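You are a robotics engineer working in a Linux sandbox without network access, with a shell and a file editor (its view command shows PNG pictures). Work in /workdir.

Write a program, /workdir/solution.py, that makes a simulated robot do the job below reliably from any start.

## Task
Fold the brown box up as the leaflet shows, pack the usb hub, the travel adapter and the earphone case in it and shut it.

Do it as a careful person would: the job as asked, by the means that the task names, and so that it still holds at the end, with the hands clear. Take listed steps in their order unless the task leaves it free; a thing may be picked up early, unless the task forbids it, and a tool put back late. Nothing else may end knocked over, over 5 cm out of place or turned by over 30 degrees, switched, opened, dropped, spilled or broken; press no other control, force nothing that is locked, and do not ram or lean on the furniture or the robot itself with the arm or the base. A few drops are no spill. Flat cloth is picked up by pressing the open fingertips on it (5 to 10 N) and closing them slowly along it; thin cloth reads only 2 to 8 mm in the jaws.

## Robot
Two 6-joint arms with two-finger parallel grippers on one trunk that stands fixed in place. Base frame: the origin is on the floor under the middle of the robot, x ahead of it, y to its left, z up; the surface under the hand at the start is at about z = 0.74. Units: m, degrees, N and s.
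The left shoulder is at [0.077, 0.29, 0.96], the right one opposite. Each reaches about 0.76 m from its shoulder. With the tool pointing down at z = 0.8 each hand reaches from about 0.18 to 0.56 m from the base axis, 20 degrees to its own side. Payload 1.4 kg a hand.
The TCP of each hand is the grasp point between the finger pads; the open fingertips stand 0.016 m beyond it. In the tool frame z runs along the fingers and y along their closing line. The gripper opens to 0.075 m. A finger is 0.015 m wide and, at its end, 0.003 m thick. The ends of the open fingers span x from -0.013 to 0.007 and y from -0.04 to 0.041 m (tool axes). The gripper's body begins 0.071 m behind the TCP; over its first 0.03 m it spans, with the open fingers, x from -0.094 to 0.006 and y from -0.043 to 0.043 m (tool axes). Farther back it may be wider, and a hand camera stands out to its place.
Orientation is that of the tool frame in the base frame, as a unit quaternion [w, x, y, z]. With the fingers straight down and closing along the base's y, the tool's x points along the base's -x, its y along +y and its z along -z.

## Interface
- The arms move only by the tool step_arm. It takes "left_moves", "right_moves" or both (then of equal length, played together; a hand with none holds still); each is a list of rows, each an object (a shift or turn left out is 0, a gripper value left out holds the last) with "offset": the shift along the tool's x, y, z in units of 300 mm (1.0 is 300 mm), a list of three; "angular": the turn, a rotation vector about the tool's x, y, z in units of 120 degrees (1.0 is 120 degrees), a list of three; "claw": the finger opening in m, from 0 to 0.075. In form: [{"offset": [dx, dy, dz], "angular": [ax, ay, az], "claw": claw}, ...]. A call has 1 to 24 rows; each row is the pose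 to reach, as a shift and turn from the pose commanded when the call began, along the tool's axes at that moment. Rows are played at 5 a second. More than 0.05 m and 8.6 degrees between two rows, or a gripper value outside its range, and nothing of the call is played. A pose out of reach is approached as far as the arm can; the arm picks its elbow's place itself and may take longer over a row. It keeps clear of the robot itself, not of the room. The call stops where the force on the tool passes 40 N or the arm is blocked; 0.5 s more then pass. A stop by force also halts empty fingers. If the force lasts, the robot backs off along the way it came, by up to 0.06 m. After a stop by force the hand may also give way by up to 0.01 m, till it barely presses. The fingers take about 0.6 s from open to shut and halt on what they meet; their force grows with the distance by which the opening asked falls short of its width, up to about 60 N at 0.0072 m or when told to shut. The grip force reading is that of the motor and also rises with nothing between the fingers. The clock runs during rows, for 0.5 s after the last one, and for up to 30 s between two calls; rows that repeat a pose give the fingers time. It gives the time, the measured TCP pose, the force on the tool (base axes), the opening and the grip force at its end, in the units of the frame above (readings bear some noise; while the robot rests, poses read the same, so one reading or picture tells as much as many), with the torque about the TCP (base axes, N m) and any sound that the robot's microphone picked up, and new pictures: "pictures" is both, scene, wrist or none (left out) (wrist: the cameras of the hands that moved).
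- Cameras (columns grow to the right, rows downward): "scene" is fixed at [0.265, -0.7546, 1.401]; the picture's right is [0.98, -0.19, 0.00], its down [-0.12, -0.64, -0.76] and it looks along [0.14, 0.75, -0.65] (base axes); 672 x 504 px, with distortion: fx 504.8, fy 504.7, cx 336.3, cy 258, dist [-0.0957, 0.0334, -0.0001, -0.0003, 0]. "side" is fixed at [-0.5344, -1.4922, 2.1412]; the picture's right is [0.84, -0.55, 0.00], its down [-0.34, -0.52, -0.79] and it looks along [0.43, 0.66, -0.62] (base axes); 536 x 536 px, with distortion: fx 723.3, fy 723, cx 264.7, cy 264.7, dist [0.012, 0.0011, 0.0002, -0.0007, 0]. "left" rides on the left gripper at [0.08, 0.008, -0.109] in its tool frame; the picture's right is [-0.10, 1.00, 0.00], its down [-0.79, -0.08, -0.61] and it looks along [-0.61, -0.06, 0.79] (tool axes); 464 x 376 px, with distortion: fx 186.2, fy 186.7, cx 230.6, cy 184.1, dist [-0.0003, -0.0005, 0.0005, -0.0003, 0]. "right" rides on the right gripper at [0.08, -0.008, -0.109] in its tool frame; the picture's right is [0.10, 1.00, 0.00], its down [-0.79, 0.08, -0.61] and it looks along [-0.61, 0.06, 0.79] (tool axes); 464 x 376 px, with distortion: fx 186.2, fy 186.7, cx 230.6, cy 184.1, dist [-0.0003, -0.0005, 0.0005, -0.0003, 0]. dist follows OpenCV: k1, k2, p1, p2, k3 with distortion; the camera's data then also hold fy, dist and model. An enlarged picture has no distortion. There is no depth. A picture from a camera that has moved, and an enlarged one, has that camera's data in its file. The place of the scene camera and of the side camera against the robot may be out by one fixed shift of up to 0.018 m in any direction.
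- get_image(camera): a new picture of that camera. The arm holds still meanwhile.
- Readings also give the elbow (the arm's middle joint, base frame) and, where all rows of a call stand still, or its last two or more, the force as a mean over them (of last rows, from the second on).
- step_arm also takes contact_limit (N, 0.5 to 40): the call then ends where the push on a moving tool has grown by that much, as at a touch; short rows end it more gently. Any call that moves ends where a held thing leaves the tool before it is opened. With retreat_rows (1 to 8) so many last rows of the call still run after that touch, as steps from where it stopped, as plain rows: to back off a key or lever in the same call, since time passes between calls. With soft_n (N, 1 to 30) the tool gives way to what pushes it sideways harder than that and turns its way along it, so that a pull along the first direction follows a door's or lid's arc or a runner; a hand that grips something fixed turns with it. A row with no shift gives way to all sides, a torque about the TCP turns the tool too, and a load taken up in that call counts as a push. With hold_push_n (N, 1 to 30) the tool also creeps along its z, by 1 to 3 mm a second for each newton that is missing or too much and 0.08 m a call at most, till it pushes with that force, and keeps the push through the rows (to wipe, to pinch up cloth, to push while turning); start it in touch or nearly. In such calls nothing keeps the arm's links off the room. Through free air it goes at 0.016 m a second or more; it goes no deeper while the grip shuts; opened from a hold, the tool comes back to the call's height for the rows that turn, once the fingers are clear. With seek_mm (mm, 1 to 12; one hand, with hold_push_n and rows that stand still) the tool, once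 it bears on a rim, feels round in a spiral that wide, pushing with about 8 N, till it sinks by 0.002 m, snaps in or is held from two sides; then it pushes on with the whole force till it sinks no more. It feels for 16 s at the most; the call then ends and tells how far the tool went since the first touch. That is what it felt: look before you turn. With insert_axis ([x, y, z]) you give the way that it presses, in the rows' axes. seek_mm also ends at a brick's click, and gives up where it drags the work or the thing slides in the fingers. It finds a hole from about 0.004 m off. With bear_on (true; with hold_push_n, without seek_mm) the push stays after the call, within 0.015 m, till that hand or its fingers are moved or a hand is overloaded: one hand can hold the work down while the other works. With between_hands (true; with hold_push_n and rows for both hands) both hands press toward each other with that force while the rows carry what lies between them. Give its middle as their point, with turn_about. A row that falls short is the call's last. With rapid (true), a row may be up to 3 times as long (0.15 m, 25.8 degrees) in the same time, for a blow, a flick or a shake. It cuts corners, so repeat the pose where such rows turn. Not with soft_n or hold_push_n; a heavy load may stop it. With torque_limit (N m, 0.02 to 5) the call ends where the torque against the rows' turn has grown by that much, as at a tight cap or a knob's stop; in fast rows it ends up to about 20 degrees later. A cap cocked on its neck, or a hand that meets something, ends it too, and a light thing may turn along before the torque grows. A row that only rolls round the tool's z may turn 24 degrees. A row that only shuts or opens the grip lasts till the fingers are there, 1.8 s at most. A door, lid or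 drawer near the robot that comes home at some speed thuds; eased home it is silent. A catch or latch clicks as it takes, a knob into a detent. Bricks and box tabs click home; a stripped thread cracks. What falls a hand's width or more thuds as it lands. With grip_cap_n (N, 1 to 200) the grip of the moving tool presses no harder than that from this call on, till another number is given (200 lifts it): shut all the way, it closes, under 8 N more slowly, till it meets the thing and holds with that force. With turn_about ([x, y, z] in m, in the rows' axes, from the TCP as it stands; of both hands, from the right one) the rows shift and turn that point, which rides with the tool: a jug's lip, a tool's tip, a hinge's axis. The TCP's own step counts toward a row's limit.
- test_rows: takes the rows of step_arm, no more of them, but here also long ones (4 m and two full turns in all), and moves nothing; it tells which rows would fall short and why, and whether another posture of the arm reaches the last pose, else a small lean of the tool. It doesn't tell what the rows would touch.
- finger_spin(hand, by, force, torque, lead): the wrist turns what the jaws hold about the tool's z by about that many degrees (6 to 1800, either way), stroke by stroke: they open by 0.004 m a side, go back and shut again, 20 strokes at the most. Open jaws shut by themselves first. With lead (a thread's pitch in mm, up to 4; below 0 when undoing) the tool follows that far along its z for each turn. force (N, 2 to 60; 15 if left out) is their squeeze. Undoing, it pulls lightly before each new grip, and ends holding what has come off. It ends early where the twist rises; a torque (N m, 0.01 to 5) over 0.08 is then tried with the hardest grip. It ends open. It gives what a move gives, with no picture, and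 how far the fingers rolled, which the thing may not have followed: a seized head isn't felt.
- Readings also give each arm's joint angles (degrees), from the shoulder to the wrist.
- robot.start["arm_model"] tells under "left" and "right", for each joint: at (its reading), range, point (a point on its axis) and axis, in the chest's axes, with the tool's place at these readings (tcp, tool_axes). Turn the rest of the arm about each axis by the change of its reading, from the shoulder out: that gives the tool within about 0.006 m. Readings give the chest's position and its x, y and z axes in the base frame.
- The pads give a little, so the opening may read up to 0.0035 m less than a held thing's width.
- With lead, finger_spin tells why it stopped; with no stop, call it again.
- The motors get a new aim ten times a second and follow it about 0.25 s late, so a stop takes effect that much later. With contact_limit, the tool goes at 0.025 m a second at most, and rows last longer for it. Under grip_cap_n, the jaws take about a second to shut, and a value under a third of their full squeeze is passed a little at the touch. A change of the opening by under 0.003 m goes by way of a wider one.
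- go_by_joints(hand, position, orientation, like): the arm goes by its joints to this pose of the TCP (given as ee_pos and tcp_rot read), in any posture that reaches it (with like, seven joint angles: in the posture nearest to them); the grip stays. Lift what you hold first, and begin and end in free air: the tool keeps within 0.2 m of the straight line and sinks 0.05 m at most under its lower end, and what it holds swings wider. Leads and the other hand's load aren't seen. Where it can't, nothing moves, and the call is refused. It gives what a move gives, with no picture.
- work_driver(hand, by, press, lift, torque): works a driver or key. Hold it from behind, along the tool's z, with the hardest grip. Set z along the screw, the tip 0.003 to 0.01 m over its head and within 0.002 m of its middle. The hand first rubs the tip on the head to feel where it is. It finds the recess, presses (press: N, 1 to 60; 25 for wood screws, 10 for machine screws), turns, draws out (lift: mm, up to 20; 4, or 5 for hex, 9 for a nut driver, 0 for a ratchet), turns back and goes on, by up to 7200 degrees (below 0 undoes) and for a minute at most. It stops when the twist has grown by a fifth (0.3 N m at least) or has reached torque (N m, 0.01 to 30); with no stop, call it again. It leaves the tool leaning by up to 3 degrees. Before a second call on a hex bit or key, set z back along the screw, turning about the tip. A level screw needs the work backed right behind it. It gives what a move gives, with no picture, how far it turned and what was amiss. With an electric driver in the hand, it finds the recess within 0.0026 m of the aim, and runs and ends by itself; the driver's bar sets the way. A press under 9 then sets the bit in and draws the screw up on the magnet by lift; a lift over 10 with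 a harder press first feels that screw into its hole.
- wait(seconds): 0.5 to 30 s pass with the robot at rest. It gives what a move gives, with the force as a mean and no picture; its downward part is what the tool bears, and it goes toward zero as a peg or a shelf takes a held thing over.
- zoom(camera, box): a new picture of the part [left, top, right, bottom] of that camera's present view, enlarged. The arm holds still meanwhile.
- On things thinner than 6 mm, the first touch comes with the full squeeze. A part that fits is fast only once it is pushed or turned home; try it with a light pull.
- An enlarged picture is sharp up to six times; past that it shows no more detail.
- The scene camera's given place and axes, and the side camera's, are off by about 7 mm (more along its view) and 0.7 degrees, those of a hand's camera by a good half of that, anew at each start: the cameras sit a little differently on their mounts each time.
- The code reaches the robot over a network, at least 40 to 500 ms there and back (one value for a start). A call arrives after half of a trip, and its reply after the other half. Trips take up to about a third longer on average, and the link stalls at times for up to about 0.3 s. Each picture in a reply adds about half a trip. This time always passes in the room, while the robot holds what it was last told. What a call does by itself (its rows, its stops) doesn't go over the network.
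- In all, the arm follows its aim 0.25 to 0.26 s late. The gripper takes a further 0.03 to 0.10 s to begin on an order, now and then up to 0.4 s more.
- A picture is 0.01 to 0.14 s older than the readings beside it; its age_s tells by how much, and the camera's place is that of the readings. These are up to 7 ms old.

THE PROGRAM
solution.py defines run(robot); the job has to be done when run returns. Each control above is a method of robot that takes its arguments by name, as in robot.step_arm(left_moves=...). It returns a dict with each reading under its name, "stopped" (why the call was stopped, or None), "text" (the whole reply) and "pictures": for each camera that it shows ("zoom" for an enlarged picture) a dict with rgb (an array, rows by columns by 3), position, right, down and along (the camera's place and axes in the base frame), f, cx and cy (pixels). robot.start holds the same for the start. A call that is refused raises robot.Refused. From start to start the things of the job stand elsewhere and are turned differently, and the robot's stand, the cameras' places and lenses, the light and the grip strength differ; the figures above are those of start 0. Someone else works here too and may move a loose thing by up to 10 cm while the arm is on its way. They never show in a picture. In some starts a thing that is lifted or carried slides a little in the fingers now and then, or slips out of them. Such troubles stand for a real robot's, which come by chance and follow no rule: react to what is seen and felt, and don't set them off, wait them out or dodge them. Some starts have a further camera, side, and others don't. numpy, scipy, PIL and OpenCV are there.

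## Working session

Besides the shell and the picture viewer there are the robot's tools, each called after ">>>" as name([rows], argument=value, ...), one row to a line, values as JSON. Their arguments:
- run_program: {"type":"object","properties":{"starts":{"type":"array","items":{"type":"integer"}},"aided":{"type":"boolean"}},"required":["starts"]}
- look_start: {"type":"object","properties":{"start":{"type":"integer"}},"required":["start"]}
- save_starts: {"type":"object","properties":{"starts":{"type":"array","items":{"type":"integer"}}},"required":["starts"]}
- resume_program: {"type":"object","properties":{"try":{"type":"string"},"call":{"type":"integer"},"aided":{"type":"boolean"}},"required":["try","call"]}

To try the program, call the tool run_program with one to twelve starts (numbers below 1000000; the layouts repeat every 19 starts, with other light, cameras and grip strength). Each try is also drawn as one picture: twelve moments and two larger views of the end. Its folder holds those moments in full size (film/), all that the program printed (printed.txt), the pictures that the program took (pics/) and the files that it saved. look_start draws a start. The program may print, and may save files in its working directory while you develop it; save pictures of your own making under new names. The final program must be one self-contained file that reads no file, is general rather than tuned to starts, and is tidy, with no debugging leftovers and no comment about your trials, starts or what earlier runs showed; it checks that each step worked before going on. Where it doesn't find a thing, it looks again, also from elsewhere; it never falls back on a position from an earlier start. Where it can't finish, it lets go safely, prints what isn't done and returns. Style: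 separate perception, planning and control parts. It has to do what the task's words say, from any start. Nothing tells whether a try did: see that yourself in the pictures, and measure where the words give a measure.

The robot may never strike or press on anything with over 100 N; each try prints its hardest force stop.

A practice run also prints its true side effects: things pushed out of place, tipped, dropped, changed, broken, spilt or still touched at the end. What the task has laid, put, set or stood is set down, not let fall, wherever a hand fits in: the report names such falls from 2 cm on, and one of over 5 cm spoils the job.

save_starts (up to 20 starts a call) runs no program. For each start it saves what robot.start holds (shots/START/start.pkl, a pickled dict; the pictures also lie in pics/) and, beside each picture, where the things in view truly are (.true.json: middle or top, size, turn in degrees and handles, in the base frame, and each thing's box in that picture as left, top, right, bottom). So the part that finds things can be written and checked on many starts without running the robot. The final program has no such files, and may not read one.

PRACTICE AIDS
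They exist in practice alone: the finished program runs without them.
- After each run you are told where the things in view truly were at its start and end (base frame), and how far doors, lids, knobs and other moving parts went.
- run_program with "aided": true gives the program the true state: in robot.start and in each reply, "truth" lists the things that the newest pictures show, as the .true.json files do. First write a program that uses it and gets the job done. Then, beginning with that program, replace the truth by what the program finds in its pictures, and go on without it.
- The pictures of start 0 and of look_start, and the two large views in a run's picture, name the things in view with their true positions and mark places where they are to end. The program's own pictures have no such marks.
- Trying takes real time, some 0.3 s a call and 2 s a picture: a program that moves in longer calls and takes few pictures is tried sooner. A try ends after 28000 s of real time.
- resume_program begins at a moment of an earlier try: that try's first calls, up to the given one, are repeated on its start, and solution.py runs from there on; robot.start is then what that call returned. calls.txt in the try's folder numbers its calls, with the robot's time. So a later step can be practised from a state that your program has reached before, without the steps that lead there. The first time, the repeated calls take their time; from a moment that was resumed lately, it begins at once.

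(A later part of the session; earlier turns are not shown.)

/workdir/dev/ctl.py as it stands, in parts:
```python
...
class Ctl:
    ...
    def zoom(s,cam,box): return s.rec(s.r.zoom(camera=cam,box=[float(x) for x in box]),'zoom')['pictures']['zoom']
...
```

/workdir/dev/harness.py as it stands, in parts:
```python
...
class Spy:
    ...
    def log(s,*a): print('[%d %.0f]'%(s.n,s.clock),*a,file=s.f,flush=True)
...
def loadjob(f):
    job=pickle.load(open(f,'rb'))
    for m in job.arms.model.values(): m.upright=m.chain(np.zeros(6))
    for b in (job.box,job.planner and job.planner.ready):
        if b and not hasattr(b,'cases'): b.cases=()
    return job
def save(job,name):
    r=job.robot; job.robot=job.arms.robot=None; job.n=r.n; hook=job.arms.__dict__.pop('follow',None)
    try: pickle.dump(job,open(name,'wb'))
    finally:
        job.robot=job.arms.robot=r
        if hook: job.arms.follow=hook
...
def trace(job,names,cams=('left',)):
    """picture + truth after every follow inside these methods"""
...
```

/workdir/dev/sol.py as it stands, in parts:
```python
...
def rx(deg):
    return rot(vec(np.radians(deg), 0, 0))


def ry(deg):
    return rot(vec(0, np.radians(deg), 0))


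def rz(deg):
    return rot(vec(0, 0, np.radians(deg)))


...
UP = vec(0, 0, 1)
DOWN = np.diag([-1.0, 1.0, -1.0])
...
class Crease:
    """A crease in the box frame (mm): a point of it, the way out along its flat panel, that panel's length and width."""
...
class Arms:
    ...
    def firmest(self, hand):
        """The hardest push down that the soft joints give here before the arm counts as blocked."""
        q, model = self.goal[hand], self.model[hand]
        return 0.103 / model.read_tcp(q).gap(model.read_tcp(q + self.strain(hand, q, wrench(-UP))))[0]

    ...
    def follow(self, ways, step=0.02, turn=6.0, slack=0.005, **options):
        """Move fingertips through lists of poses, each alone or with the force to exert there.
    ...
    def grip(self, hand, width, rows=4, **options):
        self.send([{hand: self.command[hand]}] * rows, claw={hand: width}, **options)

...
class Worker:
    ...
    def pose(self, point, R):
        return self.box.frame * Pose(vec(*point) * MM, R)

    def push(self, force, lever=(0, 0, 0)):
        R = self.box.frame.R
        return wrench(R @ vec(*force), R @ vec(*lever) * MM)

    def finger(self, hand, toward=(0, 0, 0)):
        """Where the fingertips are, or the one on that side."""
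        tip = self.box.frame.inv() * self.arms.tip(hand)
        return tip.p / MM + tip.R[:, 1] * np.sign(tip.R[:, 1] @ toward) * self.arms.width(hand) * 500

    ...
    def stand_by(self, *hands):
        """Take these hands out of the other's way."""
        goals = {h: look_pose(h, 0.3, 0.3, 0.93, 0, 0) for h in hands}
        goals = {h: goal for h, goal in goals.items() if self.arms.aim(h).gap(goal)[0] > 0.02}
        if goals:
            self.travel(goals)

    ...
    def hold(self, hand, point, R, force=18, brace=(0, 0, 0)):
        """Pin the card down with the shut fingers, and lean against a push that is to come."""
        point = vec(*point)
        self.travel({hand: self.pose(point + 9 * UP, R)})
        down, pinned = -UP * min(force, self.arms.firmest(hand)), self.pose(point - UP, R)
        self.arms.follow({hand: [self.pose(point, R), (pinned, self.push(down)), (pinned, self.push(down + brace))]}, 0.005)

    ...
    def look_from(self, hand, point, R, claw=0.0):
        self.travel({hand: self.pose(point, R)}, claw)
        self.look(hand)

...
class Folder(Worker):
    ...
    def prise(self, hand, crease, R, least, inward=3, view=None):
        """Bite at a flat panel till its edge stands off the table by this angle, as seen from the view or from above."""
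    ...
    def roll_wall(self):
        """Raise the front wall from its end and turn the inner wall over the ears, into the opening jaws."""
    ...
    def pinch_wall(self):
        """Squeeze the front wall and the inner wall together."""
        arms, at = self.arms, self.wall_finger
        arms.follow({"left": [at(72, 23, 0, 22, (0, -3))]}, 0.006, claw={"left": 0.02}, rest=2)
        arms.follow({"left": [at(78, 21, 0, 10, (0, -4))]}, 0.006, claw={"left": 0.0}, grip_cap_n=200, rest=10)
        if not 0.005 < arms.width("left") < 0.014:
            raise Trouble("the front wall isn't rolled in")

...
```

```bash
cd /workdir; cat src/e_arms.py; cat src/f_work.py | sed -n 1,140p
```

```text
# ---------------------------------------------------------------- control

FREE = np.zeros(6)


def wrench(force, lever=(0, 0, 0)):
    """A force that acts at a lever from the middle of the fingertips."""
    return np.r_[force, cross(lever, force)]


class Trouble(Exception):
    """A step did not work."""


class Arms:
    """Moves both arms along paths of true fingertip poses, making up for the joints' friction."""

    LAG_UP = np.radians([0.60, 1.40, 1.10, 1.35, 1.35, 1.02])
    LAG_DOWN = np.radians([0.65, 1.70, 1.25, 1.45, 1.25, 1.02])
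    PLAY = np.radians(0.15)
    STIFFNESS = vec(80, 80, 80, 10, 10, 10)

    def __init__(self, robot):
        self.robot, self.reply, self.clicks = robot, robot.start, 0
        chest = np.round(robot.start["chest position"], 3)
        self.model = {h: ArmModel(robot.start["arm_model"][h], chest) for h in HANDS}
        self.command = {h: self.motors(h) for h in HANDS}
        self.goal = dict(self.command)
        self.force = {h: FREE for h in HANDS}

    def motors(self, hand):
        r, m = self.reply, self.model[hand]
        read = Pose(r[hand + "_ee_pos"], from_quat(r[hand + "_tcp_rot"]))
        return m.solve(read, np.radians(np.array(r[hand + "_joint angles"])[JOINTS]), m.read_tcp)[0]

    def links(self, hand):
        """The joints' angles behind the gears' play."""
        q = self.motors(hand)
        return q - self.PLAY * np.clip((self.command[hand] - q) / (0.6 * self.LAG_UP), -1, 1)

    def tip(self, hand):
        return self.model[hand].tip(self.links(hand))

    def aim(self, hand):
        return self.model[hand].tip(self.goal[hand])

    def width(self, hand):
        return self.reply[hand + "_width"]

    def listen(self, reply):
        self.clicks += sum(line.count("click") for line in reply["text"].split("\n") if line.startswith("heard"))
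        return reply

    def take(self, reply):
        self.reply = self.listen(reply)
        return reply

    def anchor(self):
        """Make the commanded poses known ones: those at which the hands stand."""
        for _ in range(3):
            stops = []
            for h in HANDS:
                q = self.motors(h)
                tcp = self.model[h].read_tcp(q)
                self.command[h], self.goal[h], self.force[h] = q, q, FREE
                try:
                    reply = self.robot.go_by_joints(hand=h, position=tcp.p.tolist(), orientation=to_quat(tcp.R))
                except self.robot.Refused:
                    continue
                stops.append(self.take(reply)["stopped"])
            if not any(stops):
                return

    def strain(self, hand, q, force):
        """How far the command has to lead the joints for the fingertips to exert this force and torque."""
        tcp, points, axes = self.model[hand].chain(q)
        return (np.cross(axes, tcp(TIP.p) - points) @ force[:3] + axes @ force[3:]) / self.STIFFNESS

    def firmest(self, hand):
        """The hardest push down that the soft joints give here before the arm counts as blocked."""
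        q, model = self.goal[hand], self.model[hand]
        return 0.103 / model.read_tcp(q).gap(model.read_tcp(q + self.strain(hand, q, wrench(-UP))))[0]

    def commands(self, hand, path, forces, touching):
        at = self.goal[hand] if touching else self.links(hand)
        load = self.strain(hand, self.goal[hand], self.force[hand])
        command, out = self.command[hand] - load, []
        for q, force in zip(path, forces):
            moves = np.abs(q - at) > np.radians(0.12)
            lag = np.where(q > at, self.LAG_UP, -self.LAG_DOWN)
            if not out:
                out.append(np.where(moves, at + 0.85 * lag, command) + load)
            command, at = np.where(moves, q + lag, command), np.where(moves, q, at)
            out.append(command + self.strain(hand, q, force))
        return out

    def spaced(self, targets):
        """Rows that lead from the present command through these ones, in steps that the arms accept."""
        rows = [{h: self.command[h] for h in targets[0]}]
        for b in targets:
            a = rows[-1]
            gaps = [self.model[h].read_tcp(a[h]).gap(self.model[h].read_tcp(b[h])) for h in b]
            n = int(max(max(d / 0.044, t / 7.8) for d, t in gaps)) + 1
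            rows += [{h: a[h] + (b[h] - a[h]) * (k + 1) / n for h in b} for k in range(n)]
        return rows[1:]

    def send(self, targets, claw=None, carrying=False, **options):
        """Send joint commands as rows. A stop makes both hands forget their command, so both are set anew."""
        claw, rows = claw or {}, self.spaced(targets)
        while rows:
            part, moves = rows[:24], {}
            for h in part[0]:
                back = self.model[h].read_tcp(self.command[h]).inv()
                steps = [back * self.model[h].read_tcp(row[h]) for row in part]
                moves[h + "_moves"] = [{"offset": (s.p / 0.3).tolist(),
                                        "angular": (np.degrees(rotvec(s.R)) / 120).tolist(),
                                        **({"claw": claw[h]} if h in claw else {})} for s in steps]
            reply = self.take(self.robot.step_arm(**moves, **options))
            self.command.update(part[-1])
            short = re.findall(r"short by ([\d.]+) m and ([\d.]+) deg", reply["text"])
            if not reply["stopped"] and all(float(shift) < 0.002 and float(turn) < 6 for shift, turn in short):
                rows = rows[24:]
                continue
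            before, goal, force = dict(self.command), dict(self.goal), dict(self.force)
            self.anchor()
            if carrying or "left the tool" not in (reply["stopped"] or ""):
                raise Trouble(reply["stopped"] or "a pose is out of reach")
            row = re.search(r"row (\d+)", reply["stopped"] + reply["text"])
            rest = rows[min(int(row[1]) if row else len(part), len(rows)) - 1:]
            rows, self.goal, self.force = self.spaced([{**before, **r} for r in rest]), goal, force

    def play(self, paths, forces, rest=1, touching=(), **options):
        """Run joint paths, one row a point."""
        todo = {h: self.commands(h, path, forces[h], h in touching or self.force[h].any()) for h, path in paths.items()}
        self.send([{h: c[min(i, len(c) - 1)] for h, c in todo.items()}
                   for i in range(max(map(len, todo.values())) + rest)], **options)
        for h in paths:
            self.goal[h], self.force[h] = paths[h][-1], forces[h][-1]

    def follow(self, ways, step=0.02, turn=6.0, slack=0.005, **options):
        """Move fingertips through lists of poses, each alone or with the force to exert there.

        The lists of two hands are played in step."""
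        ways = {h: [p if isinstance(p, tuple) else (p, FREE) for p in (w if isinstance(w, list) else [w])]
                for h, w in ways.items()}
        count = max(map(len, ways.values()))
        ways = {h: [(self.aim(h), self.force[h])] + w + [w[-1]] * (count - len(w)) for h, w in ways.items()}
        paths, forces = {h: [self.goal[h]] for h in ways}, {h: [] for h in ways}
        for i in range(count):
            legs = {h: w[i] + w[i + 1] for h, w in ways.items()}
            n = 1 + int(max(max(a.gap(b)[0] / step, a.gap(b)[1] / turn, np.linalg.norm(g - f) / 3)
                            for a, f, b, g in legs.values()))
            for h, (a, f, b, g) in legs.items():
                for t in np.arange(1, n + 1) / n:
                    q, miss = self.model[h].solve(a.toward(b, t), paths[h][-1], margin=0.05)
                    if miss > slack:
                        raise Trouble("a pose is out of the %s arm's reach" % h)
                    paths[h].append(q)
                    forces[h].append(f + (g - f) * t)
        self.play({h: p[1:] for h, p in paths.items()}, forces, **options)

    def settle(self, hand, within=0.0012, tries=3, **options):
        """Take out what friction has left of the last free move."""
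        for _ in range(tries):
            if self.tip(hand).gap(self.aim(hand))[0] < within:
                return
            miss = np.clip(self.goal[hand] - self.links(hand), -0.02, 0.02)
            lag = np.where(miss > 0, self.LAG_UP, -self.LAG_DOWN)
            ahead = self.command[hand] - self.links(hand)
            command = np.where(ahead * np.sign(miss) > 0.6 * np.abs(lag), self.command[hand] + miss,
                               self.goal[hand] + 0.9 * lag)
            command = np.where(np.abs(miss) > np.radians(0.12), command, self.command[hand])
            self.send([{hand: (self.command[hand] + command) / 2}, {hand: command}, {hand: command}], **options)

    def grip(self, hand, width, rows=4, **options):
        self.send([{hand: self.command[hand]}] * rows, claw={hand: width}, **options)

    def wait(self, seconds):
        self.take(self.robot.wait(seconds=seconds))
class Worker:
    """Looks at the things and moves them about. Places in the box frame are in mm."""

    def __init__(self, robot):
        self.robot, self.arms, self.table = robot, Arms(robot), TableMap()
        self.items, self.box, self.station, self.planner = [Item(*spec) for spec in ITEMS], None, None, None
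        self.calibration = Calibration(self.arms.model)
        for hand, model in self.arms.model.items():
            shot = robot.start["pictures"][hand]
            camera = Pose(shot["position"], nearest_rotation(np.c_[shot["right"], shot["down"], shot["along"]]))
            model.mount = model.read_tcp(self.arms.motors(hand)).inv() * camera

    # free moves

    def pose(self, point, R):
        return self.box.frame * Pose(vec(*point) * MM, R)

    def push(self, force, lever=(0, 0, 0)):
        R = self.box.frame.R
        return wrench(R @ vec(*force), R @ vec(*lever) * MM)

    def finger(self, hand, toward=(0, 0, 0)):
        """Where the fingertips are, or the one on that side."""
        tip = self.box.frame.inv() * self.arms.tip(hand)
        return tip.p / MM + tip.R[:, 1] * np.sign(tip.R[:, 1] @ toward) * self.arms.width(hand) * 500

    def route(self, hand, goal, claw):
        relief = Relief(self.table, self.box, self.items, 0.015)
        points = gripper_points(max(claw, self.arms.width(hand)))
        return relief.over(between(self.arms.aim(hand), goal, 0.036), points, 0.022)

    def travel(self, goals, claw=0.0):
        """Take hands straight up, over all that is in the way, and down to their goals."""
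        arms, ways = self.arms, {h: self.route(h, goal, claw) for h, goal in goals.items()}
        low = {h: arms.aim(h) for h in goals if ways[h][0].p[2] > arms.aim(h).p[2] + 0.012}
        if low:
            arms.follow({h: [p, p.shifted(0.006 * UP), ways[h][0]] for h, p in low.items()}, 0.03, slack=0.02, rest=0)
        arms.follow({h: way[1:] for h, way in ways.items()}, 0.042, 7.5, slack=0.03, rest=2,
                    claw={h: claw for h in goals}, grip_cap_n=200)
        high = {h: goal for h, goal in goals.items() if arms.aim(h).gap(goal)[0] > 0.001}
        if high:
            arms.follow(high, slack=0.015, rest=2)

    def stand_by(self, *hands):
        """Take these hands out of the other's way."""
        goals = {h: look_pose(h, 0.3, 0.3, 0.93, 0, 0) for h in hands}
        goals = {h: goal for h, goal in goals.items() if self.arms.aim(h).gap(goal)[0] > 0.02}
        if goals:
            self.travel(goals)

    def let_go(self):
        """Stop pressing, open the jaws a little and lift both hands clear."""
        arms = self.arms
        arms.anchor()
        for hand in HANDS:
            if arms.width(hand) > 0.001 and arms.reply[hand + "_gripper_force"] > 2:
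                arms.grip(hand, min(0.075, arms.width(hand) + 0.014), grip_cap_n=200)
            tip = arms.aim(hand)
            if tip.p[2] < TABLE_Z + 0.12:
                arms.follow({hand: tip.shifted(-0.03 * tip.R[:, 2])}, slack=0.03)
        if self.planner:
            for hand in HANDS:
                self.stand_by(hand)

    def hold(self, hand, point, R, force=18, brace=(0, 0, 0)):
        """Pin the card down with the shut fingers, and lean against a push that is to come."""
        point = vec(*point)
        self.travel({hand: self.pose(point + 9 * UP, R)})
        down, pinned = -UP * min(force, self.arms.firmest(hand)), self.pose(point - UP, R)
        self.arms.follow({hand: [self.pose(point, R), (pinned, self.push(down)), (pinned, self.push(down + brace))]}, 0.005)

    # looking

    def picture(self, hand):
        shot = self.arms.listen(self.robot.get_image(camera=hand))["pictures"][hand]
        return Picture(shot, hand, self.arms.links(hand), self.arms.width(hand), self.arms.model[hand])

    def floor(self, x, y):
        """The height that a thing at this place stands on."""
        poses, spot = self.box.poses(), self.table.cells(vec(x, y))
        flat = [poses[n](p.corners) for n, p in PANELS.items() if poses[n].R[2, 2] > 0.99]
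        return 0.003 * self.table.cover(flat)[spot]

    def survey(self):
        """Look the table over: learn the arms' errors, and where the blank, the items and the bare table are."""
        self.arms.anchor()
        pictures, place = [], None
        for offset in (vec(0, 0, 0), vec(-0.03, 0, 0.03), vec(0, 0, -0.03)):
            fresh = []
            for views in SURVEY:
                self.arms.follow({h: between(self.arms.aim(h), view.shifted(offset), 0.04)[1:] for h, view in views.items()},
                                 0.042, 7.5, slack=0.03, claw={h: 0.0 for h in HANDS}, rest=3)
                fresh += [self.picture(h) for h in HANDS]
            pictures, place = fresh, self.calibration.learn(fresh)
            if place is not None:
                self.box = Box(*place)
                if all([find_item(item, pictures, self.floor) for item in self.items]):
                    break
        else:
            raise Trouble("the blank or an item isn't to be seen")
        for picture in pictures:
            self.table.add(picture, [self.box] + self.items)
        self.table.finish([self.box] + self.items)
        self.station = choose_station(self.table)
        self.planner = Planner(self.arms.model, self.table, self.items, self.station)

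    def refine(self):
        """Learn the arms' errors once more, in postures like those of the work."""
        pictures = []
        for views in WORK_VIEWS:
            self.travel({h: self.pose(p, rx(lean) @ rz(turn) @ DOWN) for h, (p, lean, turn) in zip(HANDS, views)})
            pictures += [self.picture(h) for h in HANDS]
        place = self.calibration.learn(pictures, self.box.state[:3])
        if place is not None:
            self.box = Box(*place)

    def look(self, hand):
        """Measure the box from where this hand is, or failing that from higher up."""
        self.box.loosen(0.006, 2.0)
        if track_box(self.box, self.picture(hand)):
            return
        start, claw = self.arms.aim(hand), round(self.arms.width(hand), 3)
        for height in (0.16, 0.21):
            self.travel({hand: look_pose(hand, 0.37, 0.2, TABLE_Z + height, -50, 8)})
            if track_box(self.box, self.picture(hand)):
                self.travel({hand: start}, max(claw, 0.0))
                return self.box.loosen(0.002, 1.0)
        raise Trouble("the box isn't to be seen")

    def look_from(self, hand, point, R, claw=0.0):
        self.travel({hand: self.pose(point, R)}, claw)
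        self.look(hand)

    def find(self, item):
        """Look for an item round where it was last, then all over the table."""
        views = [self.planner.view(item.state, swing) for swing in (0, 50, -50)]
        views += [(h, pair[h]) for pair in SURVEY[:5] for h in HANDS]
        pictures = []
        for hand, pose in views:
            self.stand_by(OTHER[hand])
```

```bash
cd /workdir; cat dev/geo.py dev/cl3.py; grep -n "def gripper_points" -A16 src/*.py; grep -n "def wall_point" -B2 -A12 src/*.py; grep -n "^FRONT_\|def crease_moment" -A2 src/*.py; for s in 2 8 11 16 17 18; do echo == $s; sed -n '/STEP 10/,/STEP 11/p' runs/096_start$s/log.txt | grep "MSG" | cut -c1-150 | head -12; done
```

```text
from core import *
import pickle
SP=np.array([(0,0,0,-5,7,1,1),(0,-10,0,-28,13,1,1),(0,-35,6,-50,14,1,1),(0,-65,8,-60,12,1,1),(0,-92,8,-63,10,1,1),(0,-5,10,-62,17,1,1),(0,-10,30,-88,20,1,0),(0,0,0,-120,32,0,0),(0,0,0,-160,32,0,0),(0,55,0,-125,8,0,0),(0,90,0,-130,17,0,0),(0,-45,0,-100,20,0,0),
 (1,0,0,0,33,0,0),(1,0,0,36,33,0,0),(2,0,0,0,45,0,0),(2,35,0,0,35,0,0),(3,0,0,0,45,0,0),(3,-60,0,0,35,0,0),(3,-120,0,0,35,0,0)],float)
_m=SP[:,5]>0
REAL=(np.r_[SP[:,0],SP[_m,0]].astype(int),np.r_[SP[:,1:4],SP[_m,1:4]*[1,-1,1]],np.r_[SP[:,4],SP[_m,4]],np.r_[SP[:,6],-SP[_m,6]])
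*FIT,BODY=pickle.load(open('/workdir/dev/spheres.pkl','rb'))
def frames(m,q):
    tcp,p,a=m.chain(q); u=unit(p[3]-p[2])
    return [tcp*TIP,Pose(p[5],np.c_[a[4],cross(a[5],a[4]),a[5]]),Pose(p[4],np.c_[a[4],a[3],cross(a[4],a[3])]),Pose(p[3],np.c_[u,a[3],cross(u,a[3])])]
def balls(F,w,S):
    l,C,r,j=S; C=C+np.outer(j*w*500,vec(0,1,0))
    return np.array([F[k].p*1000+F[k].R@c for k,c in zip(l,C)]),r
def clearance(M,q,w):
    """real gap, fitted gap, body gap left, right (mm)"""
    F={h:frames(M[h],q[h]) for h in HANDS}; o=[]
    for S in (REAL,FIT):
        (a,r),(b,_)=[balls(F[h],w[h],S) for h in HANDS]
        o.append((np.linalg.norm(a[:,None]-b[None],axis=-1)-r[:,None]-r[None]).min())
    for c in (a,b):
        dx=c[:,0]-BODY[0]; dz=np.maximum(BODY[1]-c[:,2],c[:,2]-BODY[2])
        o.append((np.where((dx>0)&(dz>0),np.hypot(dx,dz),np.maximum(dx,dz))-r).min())
    return np.array(o)
_s=pickle.load(open('/workdir/shots/0/start.pkl','rb'))
M0={h:ArmModel(_s['arm_model'][h],vec(0,0,.96)) for h in HANDS}
def check(B,l,r,wl=0,wr=0):
    q={};s=''
    for h,p in zip(HANDS,(l,r)):
        q[h],e=M0[h].solve(B*Pose(vec(*p[:3])*MM,p[3]),HOME_JOINTS,margin=0.05)
        s+=f"{h[0]} {np.degrees(q[h]).astype(int)}{' MISS %.0f'%(e*1000) if e>1e-3 else ''} "
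    return s+str(clearance(M0,q,{'left':wl,'right':wr}).astype(int))
def worst(B,ls,rs,wl=0,wr=0):
    """least gaps over lists of poses; misses"""
    Q={};miss=0
    for h,ps in zip(HANDS,(ls,rs)):
        Q[h]=[]
        for p in ps:
            q,e=M0[h].solve(B*Pose(vec(*p[:3])*MM,p[3]),HOME_JOINTS,margin=0.05); Q[h].append(q); miss=max(miss,e)
    n=max(len(ls),len(rs))
    c=np.min([clearance(M0,{h:Q[h][min(i,len(Q[h])-1)] for h in HANDS},{'left':wl,'right':wr}) for i in range(n)],0)
    return f"{c.astype(int)}{' MISS %.0f'%(miss*1000) if miss>1e-3 else ''}"
from harness import *
import geo
job=loadjob('/workdir/runs/096_start2/at_398.pkl'); a=job.arms; print(job.box.state[:3])
def sol_(h,p):
    m=a.model[h]; q=m.posture(p*TIP.inv()); return m.solve(p,q,margin=.05)
for by in (0.02,0.06,0.1):
  job.box.state[:3]=(0.388,by,0)
  for lx,ll in ((0,20),(20,12),(35,5),(35,12)):
    ql,e=sol_('left',job.pose((lx,83,28),ry(ll)@DOWN)); a.goal['left']=ql
    o='y%.2f L x%d l%d e%.0f F%.0f |'%(by,lx,ll,e*1e3,a.firmest('left'))
    for lean,turn in ((45,-45),(35,-45),(25,-45),(35,-60),(35,-80),(35,0)):
        qr,e=sol_('right',job.pose((-62,89,54),rx(lean)@rz(turn)@DOWN)); a.goal['right']=qr
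        c=geo.clearance(a.model,{'left':ql,'right':qr},{'left':.01,'right':0})
        o+=' %d/%d: F%.0f %s%s'%(lean,turn,a.firmest('right'),c[:2].astype(int),'!' if e>.002 else '')
    print(o)
src/d_plan.py:58:def gripper_points(opening):
src/d_plan.py-59-    """Points on the outside of the hand, from the middle of the fingertips."""
src/d_plan.py-60-    points = []
src/d_plan.py-61-    for back in (0, 7, 14, 21, 28, 36, 45, 55, 70):
src/d_plan.py-62-        low, high = np.interp(back, (0, 30, 42, 55), (-6.5, -38, -62, -104)), np.interp(back, (0, 55), (6.5, 11))
src/d_plan.py-63-        thick = np.interp(back, (0, 15, 30, 50, 55), (2, 6, 10, 20, 26))
src/d_plan.py-64-        points += [(x, k * (opening * 500 + y), -back) for x in np.linspace(low, high, int((high - low) / 9) + 2)
src/d_plan.py-65-                   for y in (0, thick) for k in (-1, 1)]
src/d_plan.py-66-    points += [(x, y, -83) for x in range(-100, 11, 10) for y in range(-50, 51, 10)]
src/d_plan.py-67-    points += [(x, y, -back) for x, back in ((35, 112), (50, 112), (65, 110), (80, 108), (95, 108), (110, 120))
src/d_plan.py-68-               for y in (-24, -8, 8, 24)]
src/d_plan.py-69-    points += [(38 * np.cos(a), 38 * np.sin(a), -back) for a in np.arange(0, 6.2, 0.4) for back in (120, 160, 200, 250)]
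src/d_plan.py-70-    return np.array(points) * MM
src/d_plan.py-71-
src/d_plan.py-72-
src/d_plan.py-73-class Relief:
src/d_plan.py-74-    """How high the things on the table stand, each taken to be wider by a margin."""
src/d_plan.py-316-
src/d_plan.py-317-
src/d_plan.py:318:def wall_point(wall, top, inner):
src/d_plan.py-319-    """Where a leaning fingertip takes the inner wall near its edge, at these angles of the three creases (y, z in mm)."""
src/d_plan.py-320-    angles = np.cumsum([wall, top, inner])
src/d_plan.py-321-    along, off = np.interp(angles[2], (13, 55), (44.5, 40)), np.interp(angles[2], (13, 60), (9.4, 4.5))
src/d_plan.py-322-    lengths, ways = vec(51.2, 6.7, along, off), np.radians(np.r_[angles, angles[2] - 90])
src/d_plan.py-323-    return vec(86.6 + lengths @ np.cos(ways), max(2, 1.5 + lengths @ np.sin(ways)))
src/d_plan.py-324-
src/d_plan.py-325-
src/d_plan.py-326-def lid_point(wall, lid, along, depth=0, x=0):
src/d_plan.py-327-    """A point of the lid, or that far off its inner face, at these angles of back wall and lid (box frame, mm)."""
src/d_plan.py-328-    w, t = np.radians([wall, wall + lid])
src/d_plan.py-329-    return vec(x, -86.5 - 51 * np.cos(w) - along * np.cos(t) + depth * np.sin(t),
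src/d_plan.py-330-               1.5 + 51 * np.sin(w) + along * np.sin(t) + depth * np.cos(t))
src/d_plan.py:6:FRONT_FLAT = {"front wall": 0, "wall top": 0, "inner wall": 15}, (5, 2, 6)
src/d_plan.py:7:FRONT_SLIPPED = {"front wall": 28, "wall top": 6, "inner wall": 55}, (13, 4, 15)
src/d_plan.py:8:FRONT_SPRUNG = {"front wall": 52, "wall top": 31, "inner wall": 73}, (5, 4, 8)
src/d_plan.py:9:FRONT_LOCKED = {"front wall": 90, "wall top": 78, "inner wall": 101}, 2
src/d_plan.py-10-LID_RAISED = {"back wall": 38, "lid": -3}, 8
src/d_plan.py-11-LID_SPRUNG = {"back wall": 52, "lid": 45, "flap": 62}, 10
--
src/d_plan.py:305:def crease_moment(width, angle):
src/d_plan.py-306-    """What a crease of this width takes (N mm) to be folded to this angle; past the first degrees it yields."""
src/d_plan.py-307-    return 1.1 * width * np.radians(np.interp(angle, (0, 8, 21, 45, 90, 137, 180), (0, 8, 15, 27, 46, 60, 70)))
== 2
[434 912]   MSG stopped in row 2 (left hand): the held thing left the tool; the commanded pose is now the measured one
[438 917]   MSG stopped in row 1 (left hand): the held thing left the tool; the commanded pose is now the measured one
[441 922]   MSG stopped in row 10 (right hand): the arm was blocked; the commanded pose is now the measured one
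[444 927]   MSG stopped in row 15 (right hand): the arm was blocked; the commanded pose is now the measured one
[447 933]   MSG stopped in row 16 (right hand): the arm was blocked; the commanded pose is now the measured one
[494 1017]   MSG stopped in row 10 (left hand): the held thing left the tool; the commanded pose is now the measured one
[504 1036]   MSG stopped in row 7 (right hand): the arm was blocked; the commanded pose is now the measured one
[507 1042]   MSG stopped in row 15 (right hand): the arm was blocked; the commanded pose is now the measured one
[510 1048]   MSG stopped in row 16 (right hand): the arm was blocked; the commanded pose is now the measured one
[552 1120]   MSG stopped in row 3 (left hand): the held thing left the tool; the commanded pose is now the measured one
[559 1132]   MSG stopped in row 5 (left hand): the held thing left the tool; the commanded pose is now the measured one
[569 1152]   MSG heard: click, click
== 8
[408 873]   MSG stopped in row 4 (left hand): the held thing left the tool; the commanded pose is now the measured one
[411 876]   MSG stopped in row 3 (left hand): the held thing left the tool; the commanded pose is now the measured one
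[412 877]   MSG stopped (left hand): the held thing left the tool; the commanded pose is now the measured one
[417 882]   MSG stopped in row 5 (left hand): the held thing left the tool; the commanded pose is now the measured one
[432 916]   MSG heard: click, click
[432 916]   MSG stopped in row 7 (right hand): the arm was blocked; the commanded pose is now the measured one
== 11
[463 1066]   MSG stopped in row 4 (left hand): the held thing left the tool; the commanded pose is now the measured one
[477 1096]   MSG stopped in row 6 (left hand): the held thing left the tool; the commanded pose is now the measured one
[481 1103]   MSG stopped in row 7 (right hand): the arm was blocked; the commanded pose is now the measured one
[484 1109]   MSG stopped in row 14 (right hand): the arm was blocked; the commanded pose is now the measured one
[487 1116]   MSG stopped in row 15 (right hand): the arm was blocked; the commanded pose is now the measured one
[490 1121]   MSG stopped in row 14 (right hand): the arm was blocked; the commanded pose is now the measured one
[504 1147]   MSG heard: thud
[504 1147]   MSG stopped in row 10 (left hand): the held thing left the tool; the commanded pose is now the measured one
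== 16
[439 927]   MSG stopped in row 4 (left hand): the held thing left the tool; the commanded pose is now the measured one
[443 932]   MSG stopped in row 4 (left hand): the held thing left the tool; the commanded pose is now the measured one
[456 960]   MSG stopped in row 10 (left hand): the held thing left the tool; the commanded pose is now the measured one
[461 968]   MSG stopped in row 7 (right hand): the arm was blocked; the commanded pose is now the measured one
[464 973]   MSG stopped in row 15 (right hand): the arm was blocked; the commanded pose is now the measured one
[467 979]   MSG stopped in row 16 (right hand): the arm was blocked; the commanded pose is now the measured one
[514 1066]   MSG stopped in row 7 (right hand): the arm was blocked; the commanded pose is now the measured one
[517 1072]   MSG stopped in row 15 (right hand): the arm was blocked; the commanded pose is now the measured one
[520 1078]   MSG stopped in row 16 (right hand): the arm was blocked; the commanded pose is now the measured one
[559 1146]   MSG stopped in row 5 (left hand): the held thing left the tool; the commanded pose is now the measured one
[570 1168]   MSG stopped in row 7 (right hand): the arm was blocked; the commanded pose is now the measured one
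[573 1174]   MSG stopped in row 15 (right hand): the arm was blocked; the commanded pose is now the measured one
== 17
[436 917]   MSG stopped in row 4 (left hand): the held thing left the tool; the commanded pose is now the measured one
[440 922]   MSG stopped in row 4 (left hand): the held thing left the tool; the commanded pose is now the measured one
[447 934]   MSG stopped in row 5 (left hand): the held thing left the tool; the commanded pose is now the measured one
[450 938]   MSG stopped in row 4 (left hand): the held thing left the tool; the commanded pose is now the measured one
[452 940]   MSG stopped (left hand): the held thing left the tool; the commanded pose is now the measured one
[462 960]   MSG stopped in row 7 (right hand): the arm was blocked; the commanded pose is now the measured one
[465 965]   MSG stopped in row 13 (left hand): the held thing left the tool; the commanded pose is now the measured one
[468 969]   MSG stopped in row 6 (right hand): the arm was blocked; the commanded pose is now the measured one
[471 974]   MSG stopped in row 15 (right hand): the arm was blocked; the commanded pose is now the measured one
[474 980]   MSG stopped in row 16 (right hand): the arm was blocked; the commanded pose is now the measured one
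[526 1075]   MSG stopped in row 4 (left hand): the held thing left the tool; the commanded pose is now the measured one
[530 1082]   MSG heard: click, click
== 18
[467 991]   MSG heard: click, click
[468 994]   MSG stopped in row 9 (left hand): the held thing left the tool; the commanded pose is now the measured one
```

```bash
cd /workdir; ls runs/098_start3/film runs/098_start3/pics | head -30; ls pics dev | head -120 | tr '\n' ' '; python -c "
import cv2
a=cv2.imread('start0/pics/000_scene.png'); print(a.shape)
import glob
fs=sorted(glob.glob('runs/098_start4/film/*'))
print(fs)
"
```

```text
runs/098_start3/film:
00_0s.png
01_55s.png
02_115s.png
03_185s.png
04_292s.png
05_450s.png
06_627s.png
07_819s.png
08_1014s.png
09_1251s.png
10_1538s.png
11_1840s.png

runs/098_start3/pics:
000_left.json
000_left.png
000_right.json
000_right.png
000_scene.json
000_scene.png
000_side.json
000_side.png
004_left.json
004_left.png
005_right.json
005_right.png
008_left.json
008_left.png
009_right.json
dev: __pycache__ cal.pkl calib.pkl cl1.py cl2.py cl3.py clear.pkl clear2.pkl clear_a.pkl core.py corners.py ctl.py dbg.py dry.py e1.py ed.py exp.py exp_survey_old.py fold.py fold_ok1.py geo.py harness.py k.pkl kin.py lay.py lib0.py mkcal.py mos.py ortho.py outl.py reach.py rep.py replay.py s2.py s3.py sol.py spheres.pkl st.py surv.py t.py t2.py tl.py tr.py v2.py views.py views.txt vis.py vz.py  pics: a.png last.png m.png sheet0.png sheet1.png sheet2.png sheet3.png z0.png z1.png (504, 672, 3)
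['runs/098_start4/film/00_0s.png', 'runs/098_start4/film/01_55s.png', 'runs/098_start4/film/02_144s.png', 'runs/098_start4/film/03_229s.png', 'runs/098_start4/film/04_447s.png', 'runs/098_start4/film/05_694s.png', 'runs/098_start4/film/06_957s.png', 'runs/098_start4/film/07_1181s.png', 'runs/098_start4/film/08_1615s.png', 'runs/098_start4/film/09_1988s.png', 'runs/098_start4/film/10_2577s.png', 'runs/098_start4/film/11_2738s.png']
```

```bash
cd /workdir; python -c "
import cv2,numpy as np
a=cv2.imread('start0/pics/000_scene.png')
b=cv2.imread('runs/098_start4/film/08_1615s.png'); c=cv2.imread('runs/098_start4/film/09_1988s.png'); print(b.shape)
f=lambda im:cv2.resize(im,(800,600),interpolation=cv2.INTER_CUBIC)
cv2.imwrite('pics/a.png',np.hstack([f(a[20:320,130:530]),f(b[60:360,180:580])]))
"
```

```text
(400, 640, 3)
```

View /workdir/pics/a.png

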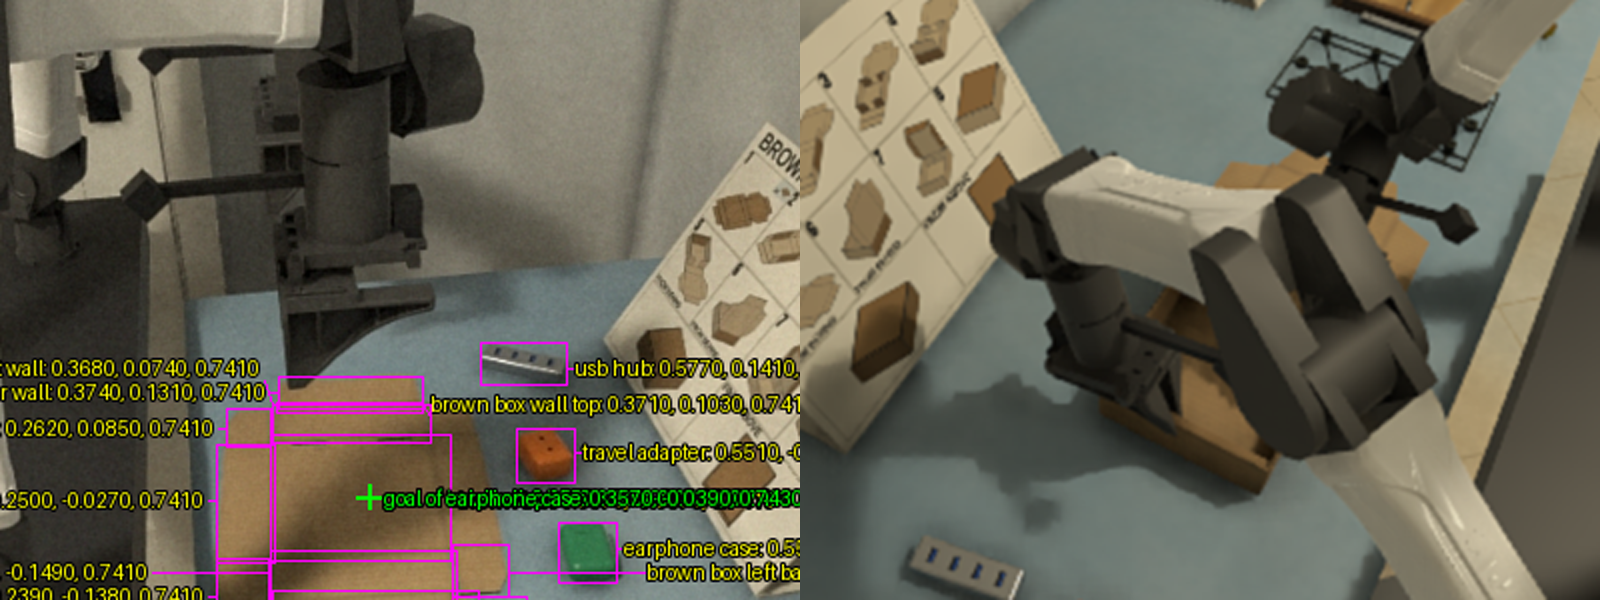

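```bash
cd /workdir; ls runs/098_start0/at_*; cat > dev/exp.py <<'E'
from harness import *
def run(robot):
    r=Spy(robot); job=loadjob('/workdir/runs/098_start0/at_415.pkl'); job.robot=job.arms.robot=r; r.n=job.n; job.arms.reply=robot.start
    job.watch=['front wall','wall top','inner wall']; a=job.arms; self=job
    try:
        job.prise("left", Crease("inner wall", (0, 144.5, 1.5), (0, 1, 0), 47.8, 156), DOWN, 22)
        self.stand_by("right")
        self.look_from("left", (0, 170, 95), rx(-25) @ DOWN)
        self.hold("right", (0, -56, 3), rx(35) @ rz(90) @ DOWN)
        a.clicks=0
        trace(job,['run'])
        job.roll_wall(); job.pinch_wall()
        save(job,'pinched_%d.pkl'%r.n)
        y=job.finger('left')[1]
        def jaws(x,z,lean,down=0):
            return job.pose((x,y,z),ry(lean)@DOWN), job.push(-down*UP,(110,0,50))
        a.grip('left',0.012,rows=3)
        a.follow({'left':jaws(-20,34,10)},0.006,3,rest=2)
        a.follow({'left':jaws(-50,38,22)},0.006,3,rest=2)
        a.grip('left',0.0095,rows=5)
        robot.zoom(camera='scene',box=[330,150,530,300]); 
        for z in (30,22,14,6):
            a.follow({'left':jaws(-50,z,22,3)},0.004,3,rest=2)
            if job.finger('left')[2]>z+6: break
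        robot.zoom(camera='scene',box=[330,150,530,300]); 
        z=job.finger('left')[2]; r.log('firmest',a.firmest('left'))
        for f in (8,13,18,23,28):
            a.follow({'left':jaws(-50,z-2,22,f)},0.004,3,rest=3)
            if a.clicks>=2: break
        a.follow({'left':jaws(-50,z+4,22,0)},0.004,3,rest=3)
    except Exception: r.log(traceback.format_exc()[-700:])
    print('done')
E
```

```text
runs/098_start0/at_114.pkl
runs/098_start0/at_129.pkl
runs/098_start0/at_245.pkl
runs/098_start0/at_25.pkl
runs/098_start0/at_321.pkl
runs/098_start0/at_349.pkl
runs/098_start0/at_369.pkl
runs/098_start0/at_392.pkl
runs/098_start0/at_415.pkl
runs/098_start0/at_88.pkl
```

>>> resume_program(try="098_start0", call=415, aided=true)

```text
start 0: the program ran to its end; ended at 1042 s after 93 calls; force stops 0; side effects: kit box is still touched; kit box front is still touched; kit box inner is still touched; picture: runs/099_start0/film.png
truly, at the start (base frame, m): brown box middle [0.357, -0.037, 0.741], turned 174.0 degrees; usb hub middle [0.577, 0.141, 0.749], turned -31.0 degrees; brown box inside top [0.357, -0.039, 0.743], turned 174.0 degrees; travel adapter middle [0.551, -0.027, 0.754], turned 99.0 degrees; earphone case middle [0.551, -0.166, 0.752], turned 84.0 degrees; brown box right front ear middle [0.262, 0.085, 0.741], turned to -0.0 degrees (shut 90.0, open 0.0); brown box back wall middle [0.346, -0.149, 0.741], turned to -0.0 degrees (shut 90.0, open 0.0); brown box inner wall middle [0.374, 0.131, 0.741], turned to -0.0 degrees (shut 90.0, open 0.0); brown box wall top middle [0.371, 0.103, 0.741], turned to -0.0 degrees (shut 90.0, open 0.0); brown box right back ear middle [0.239, -0.138, 0.741], turned to 0.0 degrees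 (shut 90.0, open 0.0); brown box front wall middle [0.368, 0.074, 0.741], turned to -0.0 degrees (shut 90.0, open 0.0); brown box lid middle [0.335, -0.256, 0.741], turned to 0.0 degrees (shut 90.0, open 0.0); brown box right lid wing middle [0.238, -0.249, 0.741], turned to 0.0 degrees (shut 90.0, open 0.0); brown box right side middle [0.25, -0.027, 0.741], turned to -0.0 degrees (shut 90.0, open 0.0); brown box left back ear middle [0.452, -0.159, 0.741], turned to 0.0 degrees (shut 90.0, open 0.0); brown box left lid wing middle [0.431, -0.269, 0.741], turned to 0.0 degrees (shut 90.0, open 0.0)
truly, at the end (base frame, m): brown box middle [0.392, 0.012, 0.746], turned -179.0 degrees; usb hub middle [0.502, 0.303, 0.749], turned -1.0 degrees; brown box inside top [0.392, 0.01, 0.747], turned -179.0 degrees; travel adapter middle [0.373, 0.301, 0.754], turned -179.0 degrees; earphone case middle [0.282, 0.324, 0.752], turned 101.0 degrees; brown box front wall middle [0.391, 0.097, 0.776], turned to 90.5 degrees (shut 90.0, open 0.0); brown box inner wall middle [0.391, 0.091, 0.779], turned to 119.3 degrees (shut 90.0, open 0.0); brown box wall top middle [0.391, 0.092, 0.803], turned to 60.1 degrees (shut 90.0, open 0.0); brown box right front ear middle [0.339, 0.093, 0.776], turned to 90.0 degrees (shut 90.0, open 0.0); brown box back wall middle [0.393, -0.1, 0.741], turned to 3.1 degrees (shut 90.0, open 0.0); brown box right back ear middle [0.34, -0.072, 0.767], turned to 90.8 degrees (shut 90.0, open 0.0); brown box left back ear middle [0.446, -0.071, 0.767], turned to 90.6 degrees (shut 90.0, open 0.0); brown box left front ear middle [0.444, 0.095, 0.776], turned to 90.0 degrees (shut 90.0, open 0.0); brown box right side middle [0.31, 0.01, 0.771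], turned to 89.2 degrees (shut 90.0, open 0.0); brown box left side middle [0.474, 0.012, 0.771], turned to 89.3 degrees (shut 90.0, open 0.0); brown box lid middle [0.395, -0.207, 0.741], turned to -0.1 degrees (shut 90.0, open 0.0)
truly, parts that move: brown box right front ear turns from 90 (shut) to 0 (open) degrees: -0 at the start, -23 to 146.6 on the way, 90 at the end; brown box back wall turns from 90 (shut) to 0 (open) degrees: -0 at the start, -0.2 to 3.1 on the way, 3.1 at the end; brown box inner wall turns from 90 (shut) to 0 (open) degrees: -0 at the start, -0 to 133 on the way, 119.3 at the end; brown box wall top turns from 90 (shut) to 0 (open) degrees: -0 at the start, -0.1 to 60.3 on the way, 60.1 at the end; brown box right back ear turns from 90 (shut) to 0 (open) degrees: 0 at the start, -23 to 158.4 on the way, 90.8 at the end; brown box front wall turns from 90 (shut) to 0 (open) degrees: -0 at the start, -0.4 to 90.6 on the way, 90.5 at the end; brown box lid turns from 90 (shut) to 0 (open) degrees: 0 at the start, -0.3 to 0.1 on the way, -0.1 at the end; brown box right lid wing turns from 90 (shut) to 0 (open) degrees: 0 at the start, 0 to 0.2 on the way, 0.1 at the end
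done
```

```bash
cd /workdir; cut -c1-200 runs/099_start0/log.txt | sed 's/ r \[.*w0 box/ box/' ; ls runs/099_start0/pics | grep zoom
```

```text
[419 916]  look l 391 20 -1.8 (397 20 -2) Ns=85(84) Nbe=90 a93/0.89
[427 937]  bite inner wall behind 13.0 (9.5, True)
[429 938]  look l 391 12 -1.7 (400 12 -1) Fs=86(86) in=21(20) a94/0.89
[436 957]  bite inner wall behind 13.0 (6.800000000000004, False)
[438 958]  look l 389 8 -3.2 (398 8 -3) Nbe=90(91) Fbe=88 in=26(24) a91/0.88
[440 961]  look l 392 8 -2.7 (398 8 -3) in=25(24) a212/0.95
[447 976]   T  l [ -2.4 191.9   8.2] e[-2.4 -1.7 -2.2] F[0 0 0] w0 box 398 8 -3 z0 fw=0 top=0 in=24
[450 982]   T  l [ -3.3 144.1  64.5] e[-3.3 -1.9 -3.5] F[ 0 -1  0] w0 box 398 8 -3 z0 fw=26 top=11 in=43
[452 983]   T  l [ -2.9 143.   66.2] e[-2.9  3.8 -5.9] F[ 0 -1  0] w12 box 398 8 -3 z0 fw=32 top=11 in=44
[454 985]   T  l [ -2.6 135.3  69.6] e[-2.6  2.8 -3.6] F[ 0 -2  1] w24 box 398 8 -3 z0 fw=39 top=12 in=47
[456 986]   T  l [  0.6 126.5  72.4] e[0.6 0.8 0.1] F[ 0 -2  2] w36 box 398 8 -3 z0 fw=50 top=12 in=47
[458 988]   T  l [  2.4 115.3  73.7] e[ 2.4 -2.7  5.3] F[ 0 -2  2] w48 box 398 8 -3 z0 fw=61 top=12 in=46
[460 991]   T  l [ 0.8 97.  70.5] e[ 0.8 -4.   6.2] F[ 0 -2  0] w48 box 398 8 -3 z0 fw=71 top=13 in=50
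[462 993]   T  l [ 0.6 79.7 62.1] e[ 0.6 -7.3  5.7] F[ 0 -1 -2] w48 box 398 8 -3 z0 fw=81 top=15 in=58
[464 995]   T  l [ 1.5 75.  46.9] e[ 1.5 -5.3 -1.1] F[ 0 -1 -5] w48 box 398 8 -3 z0 fw=83 top=15 in=86
[466 996]   T  l [ 1.6 79.4 42.3] e[ 1.6  1.  -1.5] F[ 0  1 -5] w48 box 398 8 -3 z0 fw=81 top=15 in=98
[468 998]   T  l [ 1.7 78.  38.7] e[ 1.7  0.2 -0.8] F[ 0  1 -5] w45 box 398 8 -3 z0 fw=83 top=15 in=105
[470 1000]   T  l [-0.  72.4 31. ] e[-0.  -7.4 -1.9] F[ 0  1 -5] w40 box 398 8 -3 z0 fw=86 top=14 in=115
[471 1001]   MSG stopped in row 4 (left hand): the held thing left the tool; the commanded pose is now the measured one
[475 1004]   T  l [-0.3 75.7 24.5] e[-0.3 -6.3 -2.7] F[ 0  2 -5] w30 box 398 9 -3 z0 fw=90 top=12 in=133
[476 1006]   MSG stopped in row 4 (left hand): the held thing left the tool; the commanded pose is now the measured one
[480 1009]   T  l [-0.8 78.  22.5] e[-0.8 -5.  -0.5] F[ 0  0 -3] w21 box 399 9 -3 z0 fw=90 top=25 in=131
[482 1013]   T  l [-0.6 83.3 21.2] e[-0.6  0.3  0.2] F[ 0  0 -4] w8 box 399 9 -3 z0 fw=91 top=57 in=122
[485 1017]   T  l [-2.6 81.8 25.1] e[17.4 -1.4 -8.9] F[0 0 0] w12 box 399 9 -3 z1 fw=90 top=49 in=123
[487 1020]   T  l [-14.2  83.4  26.8] e[ 35.8   0.2 -11.1] F[0 0 0] w13 box 394 12 0 z0 fw=90 top=49 in=123
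[490 1024]   T  l [-14.6  83.3  26.2] e[35.4  0.1 -3.8] F[ 0  0 -3] w10 box 393 12 0 z0 fw=90 top=54 in=122
[492 1026]   T  l [-15.1  83.6  24.9] e[34.9  0.4  2.9] F[ 0  0 -3] w10 box 393 12 0 z0 fw=90 top=56 in=121
[494 1028]   T  l [-18.8  83.5  20.3] e[31.2  0.2  6.3] F[ 0  0 -3] w10 box 393 12 0 z0 fw=90 top=58 in=120
[494 1028] firmest 28.972147051744415
[496 1030]   T  l [-24.4  83.6  16.8] e[25.6  0.3 -1.4] F[ 0  0 -8] w10 box 393 12 0 z0 fw=90 top=60 in=120
[498 1032]   T  l [-29.7  83.7  12.6] e[20.3  0.5 -5.7] F[  0   0 -13] w10 box 392 12 1 z0 fw=90 top=60 in=120
[500 1034]   T  l [-30.7  83.9  11.6] e[19.3  0.6 -6.7] F[  0   0 -18] w10 box 392 12 1 z0 fw=90 top=60 in=119
[502 1036]   T  l [-31.3  83.8  10.7] e[18.7  0.5 -7.5] F[  0   0 -23] w10 box 392 12 1 z0 fw=90 top=60 in=119
[504 1038]   T  l [-33.3  85.    9.6] e[16.7  1.7 -8.6] F[  0   0 -28] w10 box 392 12 1 z0 fw=90 top=60 in=119
[506 1042]   T  l [-32.1  83.6  20.3] e[17.9  0.4 -4. ] F[0 0 0] w10 box 392 12 1 z5 fw=90 top=60 in=119
544_zoom.json
544_zoom.png
551_zoom.json
551_zoom.png
```

```bash
cd /workdir; python -c "
import cv2,numpy as np
a=cv2.imread('runs/099_start0/pics/551_zoom.png'); b=cv2.imread('runs/099_start0/film.png'); print(a.shape,b.shape)
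cv2.imwrite('pics/a.png',a)
"; ls runs/099_start0 runs/099_start0/pics | tail -30 | tr '\n' ' '
```

```text
(506, 672, 3) (1000, 1280, 3)
535_left.json 535_left.png 537_left.json 537_left.png 540_left.json 540_left.png 542_left.json 542_left.png 544_zoom.json 544_zoom.png 546_left.json 546_left.png 548_left.json 548_left.png 550_left.json 550_left.png 551_zoom.json 551_zoom.png 553_left.json 553_left.png 555_left.json 555_left.png 558_left.json 558_left.png 560_left.json 560_left.png 562_left.json 562_left.png 564_left.json 564_left.png 
```

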